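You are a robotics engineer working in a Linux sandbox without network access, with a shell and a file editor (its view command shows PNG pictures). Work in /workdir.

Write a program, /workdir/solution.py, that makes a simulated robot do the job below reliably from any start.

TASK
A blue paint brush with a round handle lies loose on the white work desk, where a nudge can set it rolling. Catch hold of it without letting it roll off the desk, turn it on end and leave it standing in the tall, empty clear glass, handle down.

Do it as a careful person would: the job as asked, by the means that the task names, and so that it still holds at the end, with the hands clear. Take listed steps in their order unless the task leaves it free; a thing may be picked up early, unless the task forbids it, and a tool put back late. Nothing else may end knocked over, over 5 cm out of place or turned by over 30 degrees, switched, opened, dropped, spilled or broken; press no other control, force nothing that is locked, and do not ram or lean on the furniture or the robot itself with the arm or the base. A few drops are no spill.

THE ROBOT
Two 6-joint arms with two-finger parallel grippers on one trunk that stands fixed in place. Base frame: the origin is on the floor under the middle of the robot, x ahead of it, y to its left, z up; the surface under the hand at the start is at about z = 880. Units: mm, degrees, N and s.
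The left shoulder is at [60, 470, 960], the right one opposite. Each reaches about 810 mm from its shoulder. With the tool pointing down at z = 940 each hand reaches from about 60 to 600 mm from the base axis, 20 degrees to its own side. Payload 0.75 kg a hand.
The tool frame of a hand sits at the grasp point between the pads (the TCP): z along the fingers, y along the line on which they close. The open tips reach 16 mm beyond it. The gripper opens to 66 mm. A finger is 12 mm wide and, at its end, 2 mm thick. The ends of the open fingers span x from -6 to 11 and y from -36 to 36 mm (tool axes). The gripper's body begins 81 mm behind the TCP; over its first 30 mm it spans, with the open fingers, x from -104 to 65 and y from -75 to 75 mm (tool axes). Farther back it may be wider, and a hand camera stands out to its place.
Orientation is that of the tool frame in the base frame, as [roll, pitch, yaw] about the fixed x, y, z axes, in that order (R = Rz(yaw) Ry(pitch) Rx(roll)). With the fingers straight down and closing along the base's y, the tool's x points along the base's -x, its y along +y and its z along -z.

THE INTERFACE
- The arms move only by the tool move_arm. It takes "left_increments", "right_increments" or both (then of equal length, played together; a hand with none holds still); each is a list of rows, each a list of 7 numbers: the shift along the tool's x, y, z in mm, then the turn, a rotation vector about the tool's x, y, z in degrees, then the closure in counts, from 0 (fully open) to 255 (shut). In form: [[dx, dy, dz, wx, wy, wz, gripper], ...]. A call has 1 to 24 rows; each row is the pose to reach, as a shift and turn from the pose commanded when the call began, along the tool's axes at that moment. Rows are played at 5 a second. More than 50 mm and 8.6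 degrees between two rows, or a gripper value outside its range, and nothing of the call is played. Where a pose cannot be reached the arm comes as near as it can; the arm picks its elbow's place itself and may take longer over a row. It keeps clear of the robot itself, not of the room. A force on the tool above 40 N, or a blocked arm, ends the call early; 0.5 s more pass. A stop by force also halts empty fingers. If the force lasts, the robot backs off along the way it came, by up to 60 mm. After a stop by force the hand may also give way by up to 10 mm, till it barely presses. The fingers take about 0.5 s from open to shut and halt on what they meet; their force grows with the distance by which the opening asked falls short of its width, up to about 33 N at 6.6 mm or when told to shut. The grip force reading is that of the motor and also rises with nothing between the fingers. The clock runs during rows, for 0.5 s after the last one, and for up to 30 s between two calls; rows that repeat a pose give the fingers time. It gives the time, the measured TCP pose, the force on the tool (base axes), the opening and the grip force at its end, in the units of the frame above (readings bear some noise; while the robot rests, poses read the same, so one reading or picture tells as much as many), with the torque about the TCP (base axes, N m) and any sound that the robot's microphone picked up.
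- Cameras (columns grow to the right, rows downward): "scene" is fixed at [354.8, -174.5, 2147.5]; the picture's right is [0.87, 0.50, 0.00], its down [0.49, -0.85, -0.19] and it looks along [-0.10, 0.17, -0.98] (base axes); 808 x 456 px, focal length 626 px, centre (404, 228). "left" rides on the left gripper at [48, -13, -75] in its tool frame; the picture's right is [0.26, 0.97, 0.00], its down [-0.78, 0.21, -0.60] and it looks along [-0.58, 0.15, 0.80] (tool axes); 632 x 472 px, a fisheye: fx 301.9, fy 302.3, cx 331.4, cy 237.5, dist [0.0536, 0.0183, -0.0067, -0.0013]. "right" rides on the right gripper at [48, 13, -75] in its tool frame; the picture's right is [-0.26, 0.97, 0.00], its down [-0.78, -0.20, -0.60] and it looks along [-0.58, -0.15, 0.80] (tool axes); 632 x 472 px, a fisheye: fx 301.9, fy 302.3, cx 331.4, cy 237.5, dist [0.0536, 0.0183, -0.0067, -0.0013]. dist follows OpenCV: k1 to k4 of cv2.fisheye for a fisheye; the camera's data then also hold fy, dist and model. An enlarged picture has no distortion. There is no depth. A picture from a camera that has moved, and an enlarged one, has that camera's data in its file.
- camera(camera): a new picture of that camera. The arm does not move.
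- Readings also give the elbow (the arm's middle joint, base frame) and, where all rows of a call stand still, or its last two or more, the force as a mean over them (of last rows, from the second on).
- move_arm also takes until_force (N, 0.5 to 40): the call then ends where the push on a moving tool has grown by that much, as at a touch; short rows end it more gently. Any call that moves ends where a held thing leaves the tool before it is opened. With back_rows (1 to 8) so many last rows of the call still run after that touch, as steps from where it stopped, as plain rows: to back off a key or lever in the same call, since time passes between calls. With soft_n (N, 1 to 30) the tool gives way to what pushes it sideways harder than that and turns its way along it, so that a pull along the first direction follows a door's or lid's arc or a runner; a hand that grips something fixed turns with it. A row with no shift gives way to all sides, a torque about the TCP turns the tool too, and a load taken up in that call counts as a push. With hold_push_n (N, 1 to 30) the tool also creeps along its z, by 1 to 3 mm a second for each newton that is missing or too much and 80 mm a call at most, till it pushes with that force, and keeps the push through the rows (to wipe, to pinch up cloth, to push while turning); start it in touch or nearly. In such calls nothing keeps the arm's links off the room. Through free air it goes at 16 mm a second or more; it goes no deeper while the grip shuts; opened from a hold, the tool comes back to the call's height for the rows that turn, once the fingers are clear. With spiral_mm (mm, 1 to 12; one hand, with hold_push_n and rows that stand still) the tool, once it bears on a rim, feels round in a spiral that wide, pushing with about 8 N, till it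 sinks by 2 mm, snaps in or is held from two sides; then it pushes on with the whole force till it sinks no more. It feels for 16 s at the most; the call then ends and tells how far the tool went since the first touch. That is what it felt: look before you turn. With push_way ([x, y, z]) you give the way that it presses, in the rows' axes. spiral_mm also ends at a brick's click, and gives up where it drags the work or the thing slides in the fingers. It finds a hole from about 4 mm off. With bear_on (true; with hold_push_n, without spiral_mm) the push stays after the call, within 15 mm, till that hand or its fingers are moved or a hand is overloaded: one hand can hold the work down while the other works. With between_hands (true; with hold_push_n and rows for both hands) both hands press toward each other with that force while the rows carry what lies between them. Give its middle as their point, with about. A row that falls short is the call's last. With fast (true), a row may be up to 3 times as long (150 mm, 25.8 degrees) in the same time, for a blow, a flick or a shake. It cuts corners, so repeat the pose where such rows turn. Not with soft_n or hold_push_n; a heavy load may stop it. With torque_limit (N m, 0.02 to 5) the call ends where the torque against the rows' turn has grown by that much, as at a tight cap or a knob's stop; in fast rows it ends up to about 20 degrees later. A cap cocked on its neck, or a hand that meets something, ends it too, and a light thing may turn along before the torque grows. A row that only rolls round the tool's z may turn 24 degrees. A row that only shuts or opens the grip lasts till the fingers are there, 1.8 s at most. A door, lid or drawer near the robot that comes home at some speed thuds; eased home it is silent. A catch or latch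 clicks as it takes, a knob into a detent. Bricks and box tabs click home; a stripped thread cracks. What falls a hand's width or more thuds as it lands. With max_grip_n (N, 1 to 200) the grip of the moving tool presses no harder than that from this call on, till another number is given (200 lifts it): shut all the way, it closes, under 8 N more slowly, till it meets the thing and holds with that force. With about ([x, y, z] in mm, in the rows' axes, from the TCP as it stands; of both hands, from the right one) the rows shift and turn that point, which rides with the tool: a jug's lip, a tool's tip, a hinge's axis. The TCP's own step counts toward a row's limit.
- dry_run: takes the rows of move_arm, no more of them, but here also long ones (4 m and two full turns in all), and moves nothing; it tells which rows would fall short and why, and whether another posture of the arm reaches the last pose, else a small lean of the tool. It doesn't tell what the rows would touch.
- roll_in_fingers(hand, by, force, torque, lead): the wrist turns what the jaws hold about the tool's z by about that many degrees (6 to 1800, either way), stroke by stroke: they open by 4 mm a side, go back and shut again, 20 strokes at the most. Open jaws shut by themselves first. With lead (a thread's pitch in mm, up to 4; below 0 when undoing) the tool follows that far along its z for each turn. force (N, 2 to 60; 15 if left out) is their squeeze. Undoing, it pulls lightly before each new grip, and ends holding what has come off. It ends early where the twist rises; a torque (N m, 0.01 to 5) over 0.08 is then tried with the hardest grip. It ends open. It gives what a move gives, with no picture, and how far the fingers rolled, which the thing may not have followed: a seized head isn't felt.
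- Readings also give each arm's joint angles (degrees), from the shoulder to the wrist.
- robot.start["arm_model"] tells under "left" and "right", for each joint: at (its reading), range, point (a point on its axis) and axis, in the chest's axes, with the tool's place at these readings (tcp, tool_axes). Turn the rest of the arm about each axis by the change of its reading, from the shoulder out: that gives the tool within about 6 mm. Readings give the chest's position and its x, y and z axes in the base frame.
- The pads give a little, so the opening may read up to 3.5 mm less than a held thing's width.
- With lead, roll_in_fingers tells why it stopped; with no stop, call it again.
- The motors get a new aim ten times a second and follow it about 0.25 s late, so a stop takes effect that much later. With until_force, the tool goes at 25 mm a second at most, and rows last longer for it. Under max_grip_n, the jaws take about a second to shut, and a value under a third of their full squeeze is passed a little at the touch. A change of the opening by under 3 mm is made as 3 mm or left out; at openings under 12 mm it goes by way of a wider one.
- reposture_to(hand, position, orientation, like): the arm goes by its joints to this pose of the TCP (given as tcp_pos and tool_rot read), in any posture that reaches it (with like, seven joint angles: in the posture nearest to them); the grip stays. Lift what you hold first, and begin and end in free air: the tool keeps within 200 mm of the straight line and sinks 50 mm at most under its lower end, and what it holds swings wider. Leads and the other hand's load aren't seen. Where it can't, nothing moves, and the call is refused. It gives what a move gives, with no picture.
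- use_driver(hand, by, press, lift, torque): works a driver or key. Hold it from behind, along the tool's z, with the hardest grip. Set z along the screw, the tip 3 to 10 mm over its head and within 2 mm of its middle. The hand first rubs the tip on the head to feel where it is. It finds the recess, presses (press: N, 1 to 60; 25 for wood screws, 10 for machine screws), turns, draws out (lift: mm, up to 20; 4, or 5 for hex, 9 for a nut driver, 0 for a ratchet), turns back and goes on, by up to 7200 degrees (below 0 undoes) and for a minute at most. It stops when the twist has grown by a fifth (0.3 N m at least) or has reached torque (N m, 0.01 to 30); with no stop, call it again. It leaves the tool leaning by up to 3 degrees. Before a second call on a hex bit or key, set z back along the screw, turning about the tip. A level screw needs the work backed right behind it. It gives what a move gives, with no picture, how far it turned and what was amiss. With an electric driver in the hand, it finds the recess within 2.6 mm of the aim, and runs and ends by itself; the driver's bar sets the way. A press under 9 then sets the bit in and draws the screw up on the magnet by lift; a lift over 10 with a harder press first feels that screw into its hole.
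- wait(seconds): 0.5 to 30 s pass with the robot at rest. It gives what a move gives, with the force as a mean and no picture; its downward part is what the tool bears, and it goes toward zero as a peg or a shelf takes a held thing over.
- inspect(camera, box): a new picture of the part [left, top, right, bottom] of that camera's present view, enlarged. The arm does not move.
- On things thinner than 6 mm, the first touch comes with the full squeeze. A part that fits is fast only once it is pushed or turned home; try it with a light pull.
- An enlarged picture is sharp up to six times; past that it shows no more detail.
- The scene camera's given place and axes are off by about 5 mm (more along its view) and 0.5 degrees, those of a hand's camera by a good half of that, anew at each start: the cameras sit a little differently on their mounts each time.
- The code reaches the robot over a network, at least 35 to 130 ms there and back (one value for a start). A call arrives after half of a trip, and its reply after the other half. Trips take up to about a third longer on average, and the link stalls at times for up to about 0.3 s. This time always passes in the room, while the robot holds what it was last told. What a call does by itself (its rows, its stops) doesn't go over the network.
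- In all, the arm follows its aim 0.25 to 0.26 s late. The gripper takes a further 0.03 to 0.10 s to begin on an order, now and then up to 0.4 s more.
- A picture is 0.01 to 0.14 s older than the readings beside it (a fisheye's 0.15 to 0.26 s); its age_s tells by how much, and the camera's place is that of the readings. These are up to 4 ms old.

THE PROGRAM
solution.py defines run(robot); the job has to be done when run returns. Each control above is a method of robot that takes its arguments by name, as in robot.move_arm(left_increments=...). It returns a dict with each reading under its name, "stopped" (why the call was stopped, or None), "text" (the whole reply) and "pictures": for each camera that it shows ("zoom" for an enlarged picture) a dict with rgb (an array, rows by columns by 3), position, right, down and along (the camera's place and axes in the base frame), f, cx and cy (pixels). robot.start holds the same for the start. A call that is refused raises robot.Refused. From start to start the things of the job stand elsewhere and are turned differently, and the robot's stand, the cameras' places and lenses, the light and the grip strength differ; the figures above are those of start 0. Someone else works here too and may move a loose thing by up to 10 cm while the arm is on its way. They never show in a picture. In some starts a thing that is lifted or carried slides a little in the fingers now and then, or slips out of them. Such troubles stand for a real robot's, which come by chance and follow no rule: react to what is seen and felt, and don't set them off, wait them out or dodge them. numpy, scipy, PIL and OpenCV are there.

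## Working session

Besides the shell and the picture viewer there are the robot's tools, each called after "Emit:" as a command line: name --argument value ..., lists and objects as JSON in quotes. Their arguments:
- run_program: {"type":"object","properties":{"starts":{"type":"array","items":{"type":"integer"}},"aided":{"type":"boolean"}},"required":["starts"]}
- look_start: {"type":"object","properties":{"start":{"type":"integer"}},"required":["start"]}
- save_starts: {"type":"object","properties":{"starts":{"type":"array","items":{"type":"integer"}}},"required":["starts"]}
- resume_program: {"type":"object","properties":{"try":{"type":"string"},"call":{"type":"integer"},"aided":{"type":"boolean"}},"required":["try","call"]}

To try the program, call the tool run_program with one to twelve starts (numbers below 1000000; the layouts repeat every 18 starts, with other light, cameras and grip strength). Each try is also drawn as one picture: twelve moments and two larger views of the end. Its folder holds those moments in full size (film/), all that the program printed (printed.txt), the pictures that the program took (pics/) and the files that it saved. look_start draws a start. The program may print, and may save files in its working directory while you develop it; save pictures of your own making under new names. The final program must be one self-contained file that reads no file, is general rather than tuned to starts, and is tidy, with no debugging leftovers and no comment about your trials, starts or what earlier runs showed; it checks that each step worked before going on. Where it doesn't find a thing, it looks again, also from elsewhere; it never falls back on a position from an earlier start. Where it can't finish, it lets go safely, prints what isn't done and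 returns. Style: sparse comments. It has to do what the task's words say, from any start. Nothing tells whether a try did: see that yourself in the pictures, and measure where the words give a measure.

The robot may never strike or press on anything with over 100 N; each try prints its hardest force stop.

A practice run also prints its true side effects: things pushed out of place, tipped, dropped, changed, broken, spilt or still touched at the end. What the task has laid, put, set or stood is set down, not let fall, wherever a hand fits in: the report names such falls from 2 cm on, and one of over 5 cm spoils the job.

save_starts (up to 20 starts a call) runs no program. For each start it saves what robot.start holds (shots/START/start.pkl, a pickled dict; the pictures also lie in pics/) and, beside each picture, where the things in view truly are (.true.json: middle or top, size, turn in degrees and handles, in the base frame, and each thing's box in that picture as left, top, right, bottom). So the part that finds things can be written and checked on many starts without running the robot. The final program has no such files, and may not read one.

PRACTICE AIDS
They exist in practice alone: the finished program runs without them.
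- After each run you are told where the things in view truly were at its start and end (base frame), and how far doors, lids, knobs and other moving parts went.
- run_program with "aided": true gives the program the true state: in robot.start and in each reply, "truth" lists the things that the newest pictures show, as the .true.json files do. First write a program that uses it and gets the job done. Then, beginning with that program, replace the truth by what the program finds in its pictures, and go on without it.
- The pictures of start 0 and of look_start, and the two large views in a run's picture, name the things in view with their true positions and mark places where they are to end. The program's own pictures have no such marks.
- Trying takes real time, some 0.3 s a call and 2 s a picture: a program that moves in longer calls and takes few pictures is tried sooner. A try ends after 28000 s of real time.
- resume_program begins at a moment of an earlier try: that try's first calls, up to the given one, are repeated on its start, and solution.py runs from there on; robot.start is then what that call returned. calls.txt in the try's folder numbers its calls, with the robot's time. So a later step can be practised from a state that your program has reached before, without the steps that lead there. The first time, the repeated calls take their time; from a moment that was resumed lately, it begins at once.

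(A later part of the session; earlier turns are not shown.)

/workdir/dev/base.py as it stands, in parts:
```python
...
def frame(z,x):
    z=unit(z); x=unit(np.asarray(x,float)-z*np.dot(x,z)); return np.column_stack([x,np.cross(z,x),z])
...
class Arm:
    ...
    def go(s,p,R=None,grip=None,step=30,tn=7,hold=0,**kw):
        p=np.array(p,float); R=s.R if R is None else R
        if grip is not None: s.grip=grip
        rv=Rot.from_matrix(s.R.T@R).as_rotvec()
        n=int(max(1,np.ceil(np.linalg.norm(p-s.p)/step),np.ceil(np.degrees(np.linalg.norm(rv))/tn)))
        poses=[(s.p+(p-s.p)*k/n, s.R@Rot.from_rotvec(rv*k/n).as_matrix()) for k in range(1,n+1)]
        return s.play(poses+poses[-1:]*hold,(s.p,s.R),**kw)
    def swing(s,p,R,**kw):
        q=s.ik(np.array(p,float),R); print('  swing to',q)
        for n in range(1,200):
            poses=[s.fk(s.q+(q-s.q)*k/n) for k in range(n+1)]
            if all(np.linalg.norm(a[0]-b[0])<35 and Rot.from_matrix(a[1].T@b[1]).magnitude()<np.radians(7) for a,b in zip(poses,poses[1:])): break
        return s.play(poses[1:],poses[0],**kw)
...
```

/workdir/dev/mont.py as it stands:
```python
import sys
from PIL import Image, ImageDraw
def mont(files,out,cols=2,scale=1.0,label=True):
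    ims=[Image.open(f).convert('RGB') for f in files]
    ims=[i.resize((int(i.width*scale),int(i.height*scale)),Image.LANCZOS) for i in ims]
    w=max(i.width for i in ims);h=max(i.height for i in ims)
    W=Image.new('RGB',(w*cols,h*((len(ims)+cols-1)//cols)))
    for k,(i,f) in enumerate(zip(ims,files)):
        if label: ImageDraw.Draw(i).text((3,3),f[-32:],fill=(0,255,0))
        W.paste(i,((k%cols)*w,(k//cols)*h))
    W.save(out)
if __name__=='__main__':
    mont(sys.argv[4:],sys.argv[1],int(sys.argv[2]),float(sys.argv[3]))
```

View /workdir/pics/a.png

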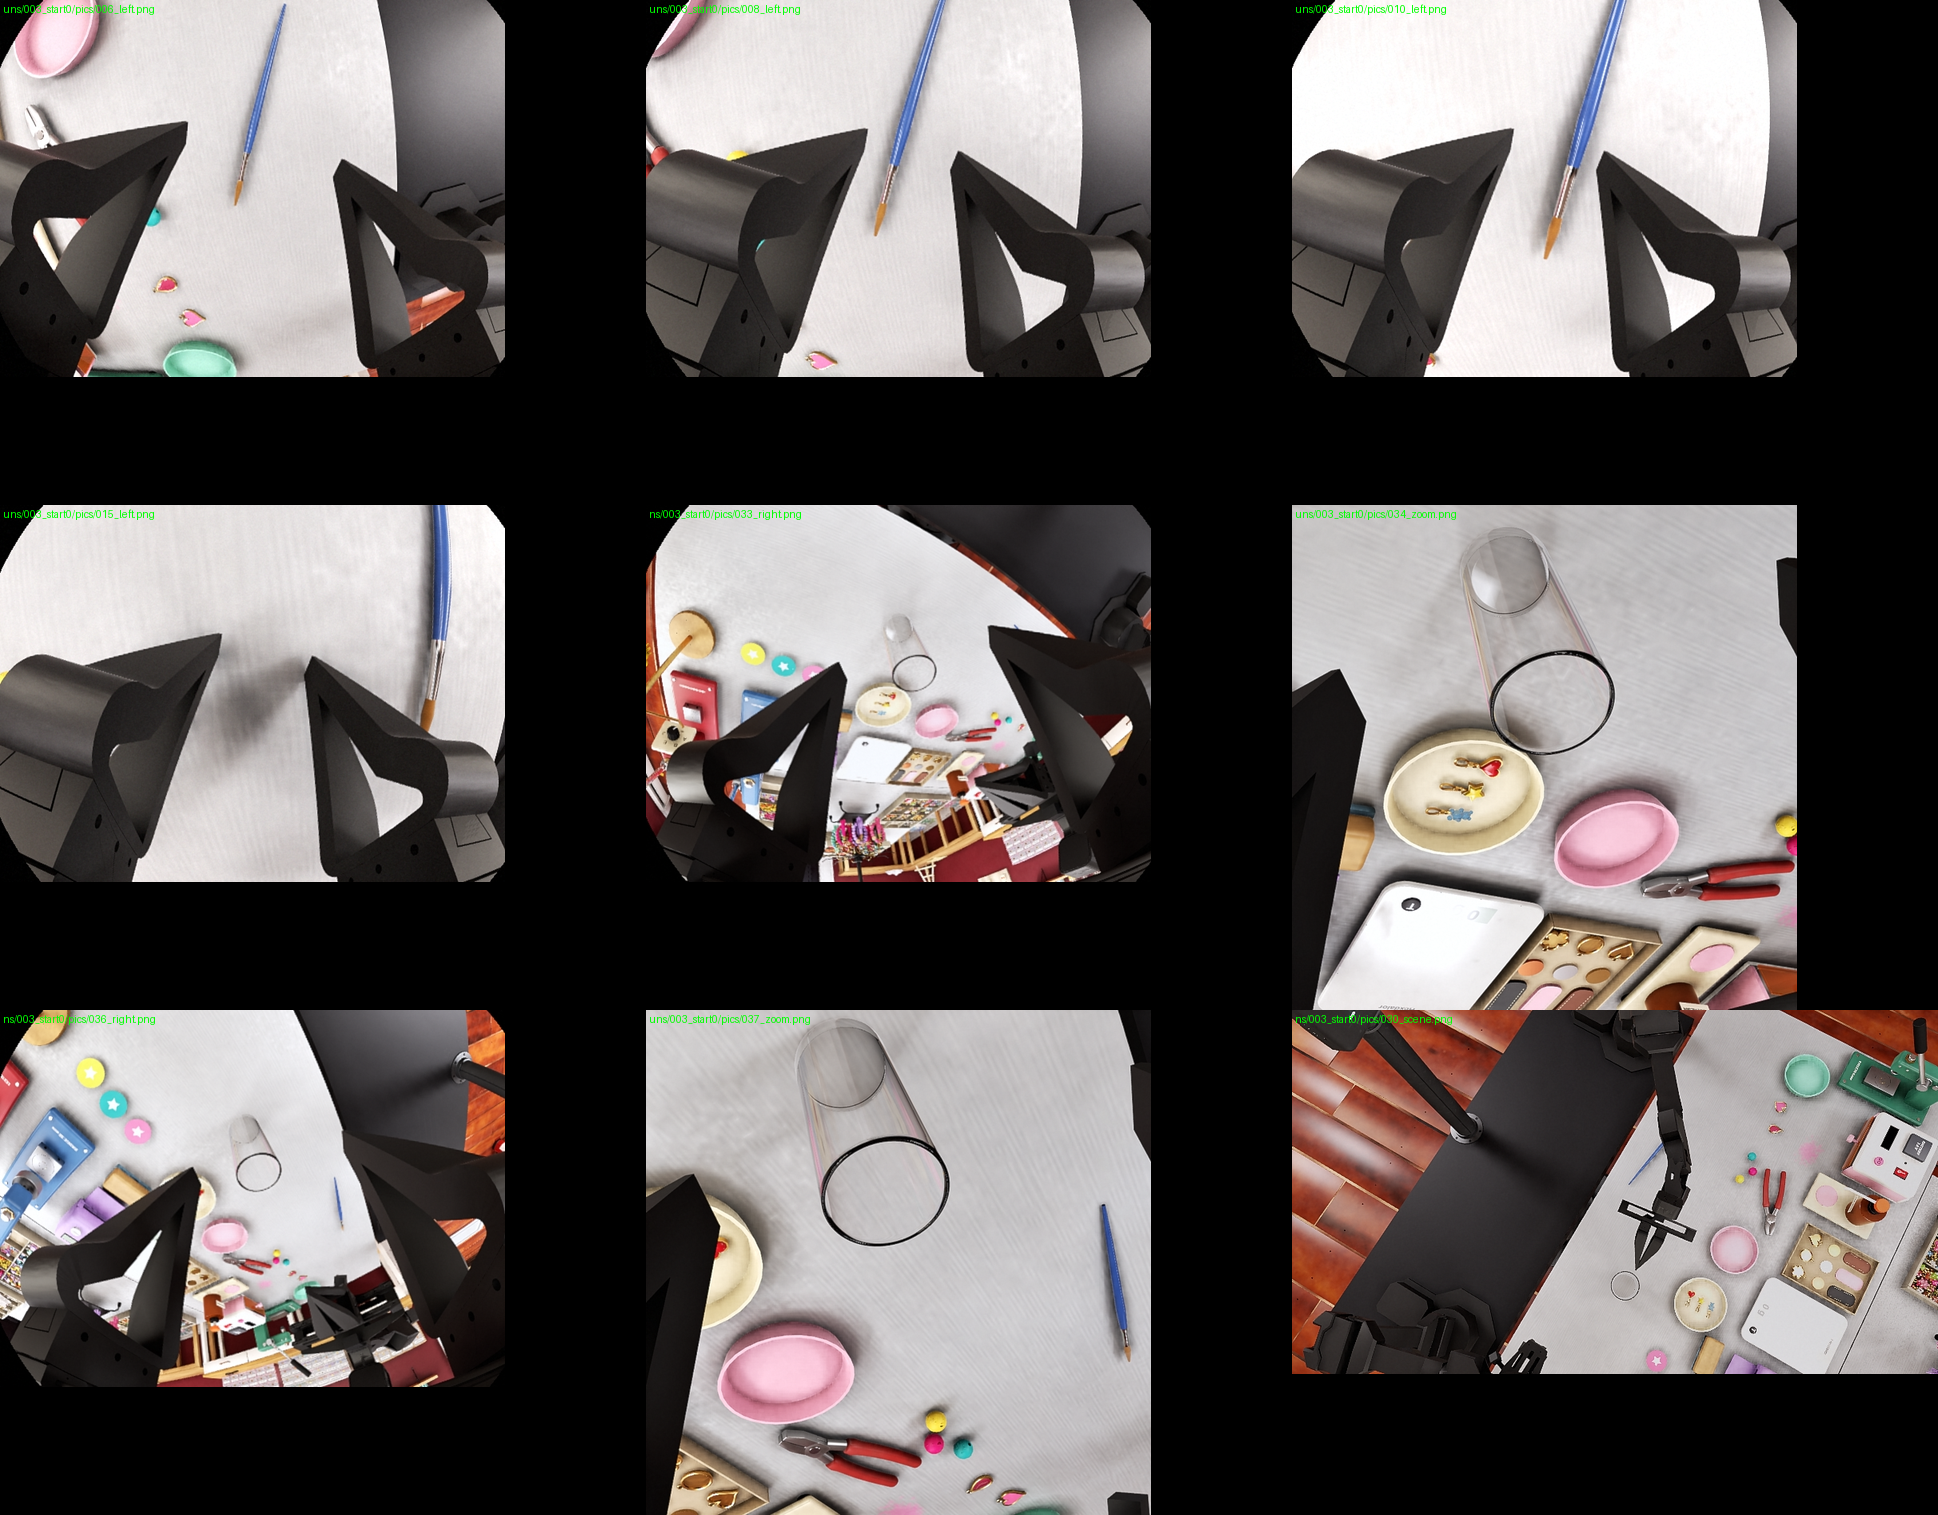

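```bash
cd /workdir; cat dev/base.py > solution.py; cat >> solution.py <<'EOF'

def run(robot):
    L=Arm(robot,'left'); Rr=Arm(robot,'right')
    log=[]
    D=frame([0,0,-1],[-1,0,0])
    L.go(L.p+[0,0,40]); Rr.go(Rr.p+[0,0,40])
    Rr.go([280,-400,1130],D)
    sc=robot.start['pictures']['scene']
    L.swing([330,60,1150],frame([0,0,-1],[0,1,0]))
    p=np.array([350,-100,1150.])
    for name,R,g in [('side',frame([0,-1,0],[-1,0,0]),220),('top',frame([0,-1,0],[0,0,-1]),220),('topopen',frame([0,-1,0],[0,0,-1]),0)]:
        L.grip=g
        L.swing(p,R,); L.go(p,R,hold=3)
        c=L.p-L.R[:,2]*90-sc['position']; u=sc['cx']+sc['f']*c@sc['right']/(c@sc['along']); v=sc['cy']+sc['f']*c@sc['down']/(c@sc['along'])
        r=robot.inspect(camera='scene',box=[int(u-110),int(v-100),int(u+110),int(v+100)])
        log.append((name,r['pictures']['zoom'],L.p,L.R))
    pickle.dump(log,open('log.pkl','wb'))
EOF
```

```text
(no output)
```

Emit:
run_program --starts '[0]'

```text
start 0: the program crashed; ended at 5 s after 3 calls; force stops 0; side effects: none; picture: runs/004_start0/film.png
truly, at the start (base frame, mm): art brush middle [359.0, 204.0, 885.0], turned 66.0 degrees; jar of brushes top [376.0, -155.0, 894.0], turned -113.0 degrees; tall glass middle [376.0, -155.0, 955.0], turned -113.0 degrees; focal bead middle [500.0, 230.0, 891.0], turned -90.0 degrees; focal bead middle [500.0, 300.0, 891.0], turned -90.0 degrees; focal bead middle [520.0, 265.0, 891.0], turned -90.0 degrees; picked heart charm middle [532.0, -100.0, 887.0], turned -84.0 degrees; picked star charm middle [560.0, -100.0, 887.0], turned -90.0 degrees; cream sorting dish middle [560.0, -100.0, 891.0], turned -90.0 degrees; jewelry pliers middle [593.0, 217.0, 888.0], turned -70.0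 degrees; pink pick dish middle [570.0, 60.0, 891.0], turned -90.0 degrees; picked bear charm middle [588.0, -100.0, 887.0], turned -90.0 degrees; wet resin bezel pendant middle [520.0, 400.0, 882.0], turned -70.0 degrees; badge kit middle [533.0, -270.0, 883.0], turned -90.0 degrees; cured resin bezel pendant middle [500.0, 465.0, 882.0], turned -105.0 degrees; felt buffing block middle [635.0, -200.0, 897.0], turned -85.0 degrees
truly, at the end (base frame, mm): art brush middle [359.0, 204.0, 885.0], turned 66.0 degrees; jar of brushes top [376.0, -155.0, 894.0], turned -113.0 degrees; focal bead middle [500.0, 230.0, 891.0], turned -90.0 degrees; ordered wristlet middle [520.0, -583.0, 1021.0], turned 0.0 degrees; tall glass middle [376.0, -155.0, 955.0], turned -113.0 degrees; focal bead middle [500.0, 300.0, 891.0], turned -90.0 degrees; focal bead middle [520.0, 265.0, 891.0], turned -90.0 degrees; badge kit middle [523.0, -400.0, 883.0], turned -90.0 degrees; order stand middle [520.0, -530.0, 985.0], turned -90.0 degrees; badge kit middle [531.0, -335.0, 883.0], turned -90.0 degrees; jewelry pliers middle [593.0, 217.0, 888.0], turned -70.0 degrees; badge kit middle [533.0, -270.0, 883.0], turned -90.0 degrees; pink pick dish middle [570.0, 60.0, 891.0], turned -90.0 degrees; wet resin bezel pendant middle [520.0, 400.0, 882.0], turned -70.0 degrees; badge press lever middle [699.0, -387.0, 1128.0], turned to -0.0 degrees (shut 0.0, open 55.0); letter stamping press letter dial middle [666.0, -525.0, 1007.0], turned to 0.0 degrees (shut 0.0, open 300.0)
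truly, parts that move: badge press lever turns from 0 (shut) to 55 (open) degrees: -0 at the start, -0 to -0 on the way, -0 at the end; badge press ram slides from 0 (shut) to 48 (open) mm: -0 at the start, -0 to -0 on the way, -0 at the end; letter stamping press letter dial turns from 0 (shut) to 300 (open) degrees: 0 at the start, 0 to 0 on the way, 0 at the end
left cmd [ 303.4  183.1 1120.7] err [-1.8  1.9  0.3] rot [-0.4 -0.2  0. ] q [-49.7   4.2  73.1  -0.1 102.9 -49.6] f [ -9.   10.9 -10. ] gap 65.9 0.0 stop None t 1.0
right cmd [ 280.1  -75.6 1119.7] err [-1.3 -2.4  4.3] rot [ 0.3 -0.2  0.1] q [ 60.9  22.9  45.6   0.  111.9  60.7] f [-11.8 -21.2 -16.7] gap 65.9 0.1 stop None t 2.2
right cmd [ 280. -400. 1130.] err [ 4.8  1.4 -4.1] rot [ 0.3  0.4 -0.1] q [ 17.2 -21.7  99.2   0.5 102.8  17.4] f [11.3  4.4  8. ] gap 65.9 0.0 stop None t 5.0
  swing to None
Traceback (most recent call last):
  File "solution.py", line 76, in run
    L.swing([330,60,1150],frame([0,0,-1],[0,1,0]))
    ~~~~~~~^^^^^^^^^^^^^^^^^^^^^^^^^^^^^^^^^^^^^^^
  File "solution.py", line 56, in swing
    poses=[s.fk(s.q+(q-s.q)*k/n) for k in range(n+1)]
                     ~^~~~
TypeError: unsupported operand type(s) for -: 'NoneType' and 'float'
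```

```bash
cd /workdir; sed -i 's/L.swing(\[330,60,1150\],frame(\[0,0,-1\],\[0,1,0\]))/L.swing([330,200,1150],frame([0,0,-1],[0,1,0]))/' solution.py
```

```text
(no output)
```

Emit:
run_program --starts '[0]' --aided true

```text
start 0: the program ran to its end; ended at 22 s after 13 calls; force stops 0; side effects: none; picture: runs/005_start0/film.png
truly, at the start (base frame, mm): art brush middle [359.0, 204.0, 885.0], turned 66.0 degrees; jar of brushes top [376.0, -155.0, 894.0], turned -113.0 degrees; tall glass middle [376.0, -155.0, 955.0], turned -113.0 degrees; focal bead middle [500.0, 230.0, 891.0], turned -90.0 degrees; focal bead middle [500.0, 300.0, 891.0], turned -90.0 degrees; focal bead middle [520.0, 265.0, 891.0], turned -90.0 degrees; picked heart charm middle [532.0, -100.0, 887.0], turned -84.0 degrees; picked star charm middle [560.0, -100.0, 887.0], turned -90.0 degrees; cream sorting dish middle [560.0, -100.0, 891.0], turned -90.0 degrees; jewelry pliers middle [593.0, 217.0, 888.0], turned -70.0 degrees; pink pick dish middle [570.0, 60.0, 891.0], turned -90.0 degrees; picked bear charm middle [588.0, -100.0, 887.0], turned -90.0 degrees; wet resin bezel pendant middle [520.0, 400.0, 882.0], turned -70.0 degrees; badge kit middle [533.0, -270.0, 883.0], turned -90.0 degrees; cured resin bezel pendant middle [500.0, 465.0, 882.0], turned -105.0 degrees; felt buffing block middle [635.0, -200.0, 897.0], turned -85.0 degrees
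truly, at the end (base frame, mm): art brush middle [359.0, 204.0, 885.0], turned 66.0 degrees; jar of brushes top [376.0, -155.0, 894.0], turned -113.0 degrees; tall glass middle [376.0, -155.0, 955.0], turned -113.0 degrees; picked heart charm middle [532.0, -100.0, 887.0], turned -84.0 degrees; ordered wristlet middle [520.0, -583.0, 1021.0], turned 0.0 degrees; picked star charm middle [560.0, -100.0, 887.0], turned -90.0 degrees; cream sorting dish middle [560.0, -100.0, 891.0], turned -90.0 degrees; badge kit middle [523.0, -400.0, 883.0], turned -90.0 degrees; order stand middle [520.0, -530.0, 985.0], turned -90.0 degrees; picked bear charm middle [588.0, -100.0, 887.0], turned -90.0 degrees; badge kit middle [531.0, -335.0, 883.0], turned -90.0 degrees; badge kit middle [533.0, -270.0, 883.0], turned -90.0 degrees; pink pick dish middle [570.0, 60.0, 891.0], turned -90.0 degrees; felt buffing block middle [635.0, -200.0, 897.0], turned -85.0 degrees; badge press lever middle [699.0, -387.0, 1128.0], turned to -0.0 degrees (shut 0.0, open 55.0); letter stamping press letter dial middle [666.0, -525.0, 1007.0], turned to 0.0 degrees (shut 0.0, open 300.0)
truly, parts that move: badge press lever turns from 0 (shut) to 55 (open) degrees: -0 at the start, -0 to -0 on the way, -0 at the end; badge press ram slides from 0 (shut) to 48 (open) mm: -0 at the start, -0 to -0 on the way, -0 at the end; bead scale tare button slides from 0 (shut) to 2 (open) mm: -0 at the start, -0 to -0 on the way, -0 at the end; letter stamping press letter dial turns from 0 (shut) to 300 (open) degrees: 0 at the start, 0 to 0 on the way, 0 at the end
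left cmd [ 303.4  183.1 1120.7] err [-1.8  1.9  0.3] rot [-0.4 -0.2  0. ] q [-49.7   4.2  73.1  -0.1 102.9 -49.6] f [ -9.   10.9 -10. ] gap 65.9 0.0 stop None t 1.0
right cmd [ 280.1  -75.6 1119.7] err [-1.3 -2.4  4.3] rot [ 0.3 -0.2  0.1] q [ 60.9  22.9  45.6   0.  111.9  60.7] f [-11.8 -21.2 -16.7] gap 65.9 0.1 stop None t 2.2
right cmd [ 280. -400. 1130.] err [ 4.8  1.4 -4.1] rot [ 0.3  0.4 -0.1] q [ 17.2 -21.7  99.2   0.5 102.8  17.4] f [11.3  4.4  8. ] gap 65.9 0.0 stop None t 5.0
  swing to [-44.97   7.59  62.85   0.   109.56  45.03]
left cmd [ 330.  200. 1150.] err [ 1.1 -1.1  2.9] rot [ 0.  -0.2  0.3] q [-45.    8.2  61.5   0.1 110.2  44.8] f [-12.1  10.6 -12.5] gap 65.9 0.1 stop None t 8.2
  swing to [ -51.91   23.88   77.63 -104.28   39.54   18.26]
left cmd [ 350. -100. 1150.] err [0.7 2.7 2.2] rot [-0.  -1.  -0.5] q [ -51.5   23.8   77.4 -103.4   40.3   18.4] f [1.5 0.4 5.5] gap 8.5 0.0 stop None t 13.2
left cmd [ 350. -100. 1150.] err [-0.5 -1.1 -0.2] rot [0.1 0.4 0.4] q [ -52.2   24.    77.4 -104.3   38.9   17.9] f [1.2 1.  3.9] gap 8.5 0.2 stop None t 14.6
  swing to [ -51.91   23.88   77.63 -104.28   39.54  108.26]
left cmd [ 350. -100. 1150.] err [-1.  -1.4 -5.4] rot [ 0.3  0.9 -0. ] q [ -52.2   24.2   77.9 -104.7   39.3  108.2] f [-0.7 -1.3  3. ] gap 8.5 0.1 stop None t 18.0
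left cmd [ 350. -100. 1150.] err [ 0.  -0.8 -6.2] rot [0.6 0.2 0.1] q [ -52.    24.2   77.9 -104.3   39.3  108.5] f [-4.   3.4 -1.1] gap 8.5 0.1 stop None t 19.4
  swing to [ -51.91   23.88   77.63 -104.28   39.54  108.26]
left cmd [ 350. -100. 1150.] err [ 0.2 -0.7 -6. ] rot [0.5 0.3 0.1] q [ -52.    24.2   77.9 -104.1   39.3  108.3] f [-4.9  5.6 -5.6] gap 65.9 0.0 stop None t 20.8
left cmd [ 350. -100. 1150.] err [ 0.7  0.3 -2.9] rot [ 0.4  0.3 -0.3] q [ -51.8   24.2   77.4 -103.6   39.8  107.5] f [-2.3  2.4 -4.2] gap 65.9 0.1 stop None t 22.2
```

```bash
cd /workdir; cat > dev/geom.py <<'EOF'
import pickle,numpy as np,cv2,glob
log=pickle.load(open(sorted(glob.glob('runs/005*/log.pkl'))[-1],'rb'))
out=[]
for name,pic,p,R in log:
    s=2.2
    zz,xx=np.meshgrid(np.arange(40,-230,-1/s),np.arange(-140,140,1/s),indexing='ij')
    ax=R[:,0] if name=='side' else R[:,1]
    P=p+zz[...,None]*R[:,2]+xx[...,None]*ax-pic['position']
    d=P@pic['along']
    im=cv2.remap(pic['rgb'],(pic['cx']+pic['f']*(P@pic['right'])/d).astype('f4'),(pic['cy']+pic['f']*(P@pic['down'])/d).astype('f4'),cv2.INTER_LINEAR)
    im=(255*(im/255.)**0.6).astype('u1')
    for z in range(20,-230,-20):
        y=int((40-z)*s); im[y,::3]=(0,255,0); cv2.putText(im,str(z),(0,y),0,0.4,(255,255,0))
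    for x in range(-120,140,20):
        c=int((x+140)*s); im[::3,c]=(0,255,0); cv2.putText(im,str(x),(c,10),0,0.35,(255,255,0))
    out.append(im)
cv2.imwrite('pics/a.png',np.hstack(out)[...,::-1])
EOF
python3 dev/geom.py
```

```text
(no output)
```

View /workdir/pics/a.png

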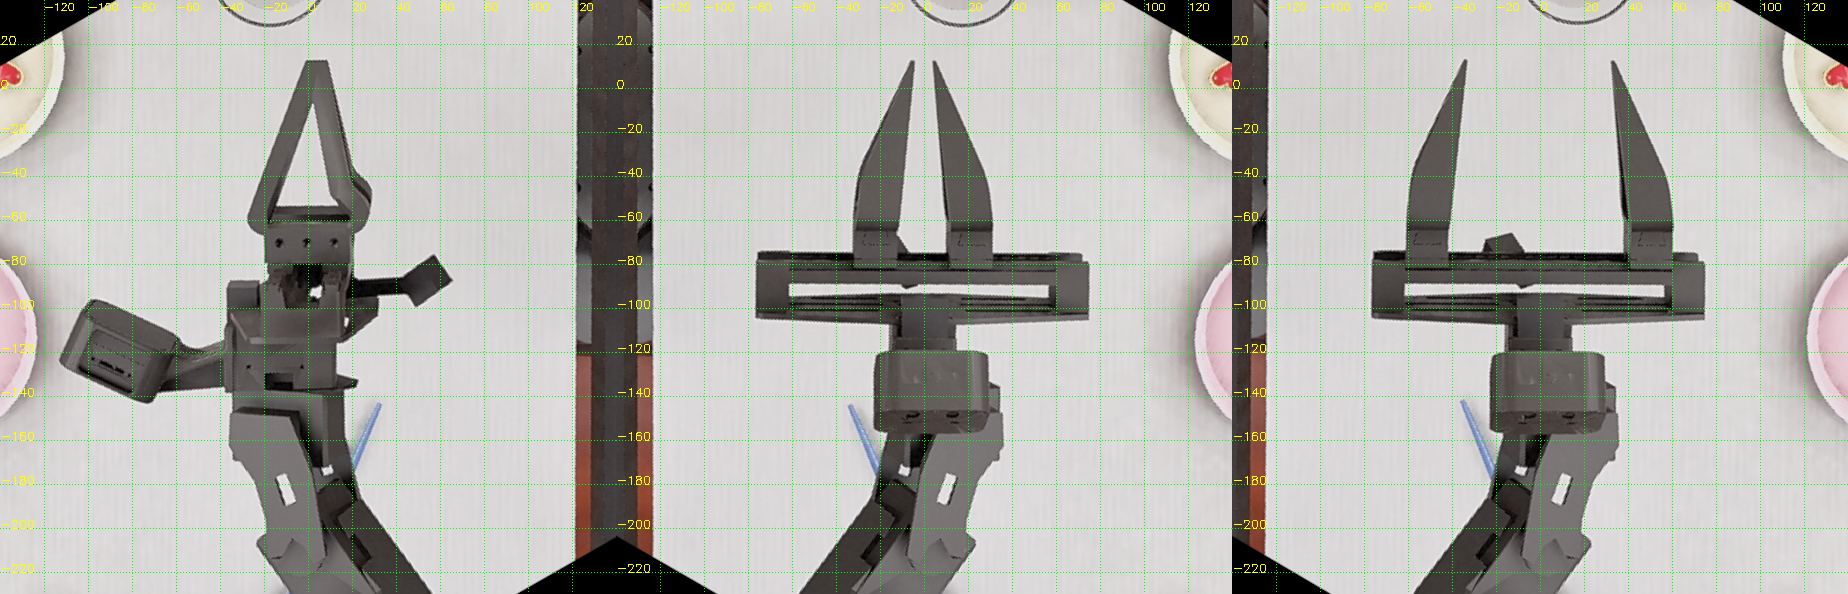

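Emit:
save_starts --starts '[18,19,20,21,22,23,24,25,26,27,28,29,30,31,32,33,34,35]'

```text
shots/18: start.pkl, pics/000_scene.true.json, pics/000_right.true.json, pics/000_left.true.json
shots/19: start.pkl, pics/000_scene.true.json, pics/000_right.true.json, pics/000_left.true.json
shots/20: start.pkl, pics/000_scene.true.json, pics/000_right.true.json, pics/000_left.true.json
shots/21: start.pkl, pics/000_scene.true.json, pics/000_right.true.json, pics/000_left.true.json
shots/22: start.pkl, pics/000_scene.true.json, pics/000_right.true.json, pics/000_left.true.json
shots/23: start.pkl, pics/000_scene.true.json, pics/000_right.true.json, pics/000_left.true.json
shots/24: start.pkl, pics/000_scene.true.json, pics/000_right.true.json, pics/000_left.true.json
shots/25: start.pkl, pics/000_scene.true.json, pics/000_right.true.json, pics/000_left.true.json
shots/26: start.pkl, pics/000_scene.true.json, pics/000_right.true.json, pics/000_left.true.json
shots/27: start.pkl, pics/000_scene.true.json, pics/000_right.true.json, pics/000_left.true.json
shots/28: start.pkl, pics/000_scene.true.json, pics/000_right.true.json, pics/000_left.true.json
shots/29: start.pkl, pics/000_scene.true.json, pics/000_right.true.json, pics/000_left.true.json
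shots/30: start.pkl, pics/000_scene.true.json, pics/000_right.true.json, pics/000_left.true.json
shots/31: start.pkl, pics/000_scene.true.json, pics/000_right.true.json, pics/000_left.true.json
shots/32: start.pkl, pics/000_scene.true.json, pics/000_right.true.json, pics/000_left.true.json
shots/33: start.pkl, pics/000_scene.true.json, pics/000_right.true.json, pics/000_left.true.json
shots/34: start.pkl, pics/000_scene.true.json, pics/000_right.true.json, pics/000_left.true.json
shots/35: start.pkl, pics/000_scene.true.json, pics/000_right.true.json, pics/000_left.true.json
```

```bash
cd /workdir; cat > dev/prof.py <<'EOF'
import pickle,numpy as np,cv2,json
log=pickle.load(open('runs/002_start0/log.pkl','rb'))
pic=log[1]['pictures']['zoom']
u=np.array([np.cos(np.radians(66)),np.sin(np.radians(66)),0]);v=np.array([-u[1],u[0],0])
s=6
vv,uu=np.meshgrid(np.arange(-25,25,1/s),np.arange(-135,135,1/s),indexing='ij')
P=np.array([359,204,885.])+uu[...,None]*u+vv[...,None]*v-pic['position']
d=P@pic['along']
im=cv2.remap(pic['rgb'],(pic['cx']+pic['f']*(P@pic['right'])/d).astype('f4'),(pic['cy']+pic['f']*(P@pic['down'])/d).astype('f4'),cv2.INTER_LINEAR)
f=im.astype(float); m=(f[...,2]-f[...,0]>25)
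w=m.sum(0)/s; i=np.nonzero(w>1)[0]; print('blue',uu[0,i[0]],uu[0,i[-1]], [(k,round(w[i[0]+k*s],1)) for k in range(1,167,10)])
o=(f[...,0]-f[...,2]>45); w=o.sum(0)/s; i=np.nonzero(w>1)[0]; print('brown',uu[0,i[0]],uu[0,i[-1]],w.max())
# colours over all starts
for k in range(36):
    S=pickle.load(open(f'shots/{k}/start.pkl','rb'))
    if k>=18:
        T={}
        for c in ['scene','left','right']:
            for t in json.load(open(f'shots/{k}/pics/000_{c}.true.json'))['things']: T[t['name']]=t
        print(k,T['art brush']['centre'],T['art brush']['yaw'],T['jar of brushes']['top'],S['pictures']['scene']['position'])
EOF
python3 dev/prof.py; python3 dev/mont.py pics/a.png 6 0.42 shots/{1,2,3,5,7,9,11,15,16,17,18,19,20,21,22,23,24,25,26,27,28,29,30,31}/pics/000_left.png
```

```text
blue -117.16666666666768 49.1666666666562 [(1, np.float64(3.0)), (11, np.float64(3.8)), (21, np.float64(4.3)), (31, np.float64(5.2)), (41, np.float64(5.7)), (51, np.float64(6.2)), (61, np.float64(6.7)), (71, np.float64(6.8)), (81, np.float64(7.2)), (91, np.float64(7.5)), (101, np.float64(8.0)), (111, np.float64(8.5)), (121, np.float64(8.7)), (131, np.float64(9.0)), (141, np.float64(9.2)), (151, np.float64(8.3)), (161, np.float64(7.5))]
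brown 79.4999999999878 107.83333333331953 6.666666666666667
18 [359.0, 204.0, 885.0] 66.0 [376.0, -155.0, 894.0] [ 540.   -72.3 2133.3]
19 [381.0, 196.0, 885.0] -47.0 [322.0, 36.0, 894.0] [  96.5  246.2 1742.9]
20 [306.0, 194.0, 885.0] -4.0 [385.0, -119.0, 894.0] [ 265.5  -15.7 1799.8]
21 [419.0, 185.0, 885.0] 173.0 [362.0, -133.0, 894.0] [ 591.4  -45.3 1751.4]
22 [384.0, 141.0, 885.0] 146.0 [407.0, -89.0, 894.0] [ 536.6 -120.4 1703.2]
23 [368.0, 122.0, 885.0] -154.0 [235.0, -175.0, 894.0] [ 420.   202.5 1748.6]
24 [393.0, 226.0, 885.0] 54.0 [384.0, -16.0, 894.0] [ 460.2   99.6 1767.5]
25 [399.0, 144.0, 885.0] -114.0 [492.0, -22.0, 894.0] [ 587.5  102.  1738.6]
26 [395.0, 162.0, 885.0] -131.0 [349.0, -216.0, 894.0] [ 420.1    7.3 1797.2]
27 [425.0, 352.0, 885.0] -124.0 [496.0, -73.0, 894.0] [ 416.3 -140.4 1784.1]
28 [381.0, 248.0, 885.0] -120.0 [354.0, -14.0, 894.0] [ 558.4   95.  1743.2]
29 [313.0, 141.0, 885.0] -53.0 [241.0, -45.0, 894.0] [ -23.8  -50.2 1736.9]
30 [392.0, 155.0, 885.0] 33.0 [446.0, -144.0, 894.0] [ 570.6 -252.7 2077.1]
31 [349.0, 266.0, 885.0] -29.0 [255.0, -166.0, 894.0] [  58.1 -185.3 1809.7]
32 [365.0, 341.0, 885.0] -115.0 [320.0, 0.0, 894.0] [ -28.1  162.8 1929.4]
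33 [364.0, 153.0, 885.0] -57.0 [288.0, -192.0, 894.0] [ 182.7 -101.  1788.1]
34 [326.0, 189.0, 885.0] -175.0 [261.0, 86.0, 894.0] [  88.1  -50.9 1935. ]
35 [385.0, 129.0, 885.0] -171.0 [330.0, -93.0, 894.0] [ 344.4    4.8 1780.2]
```

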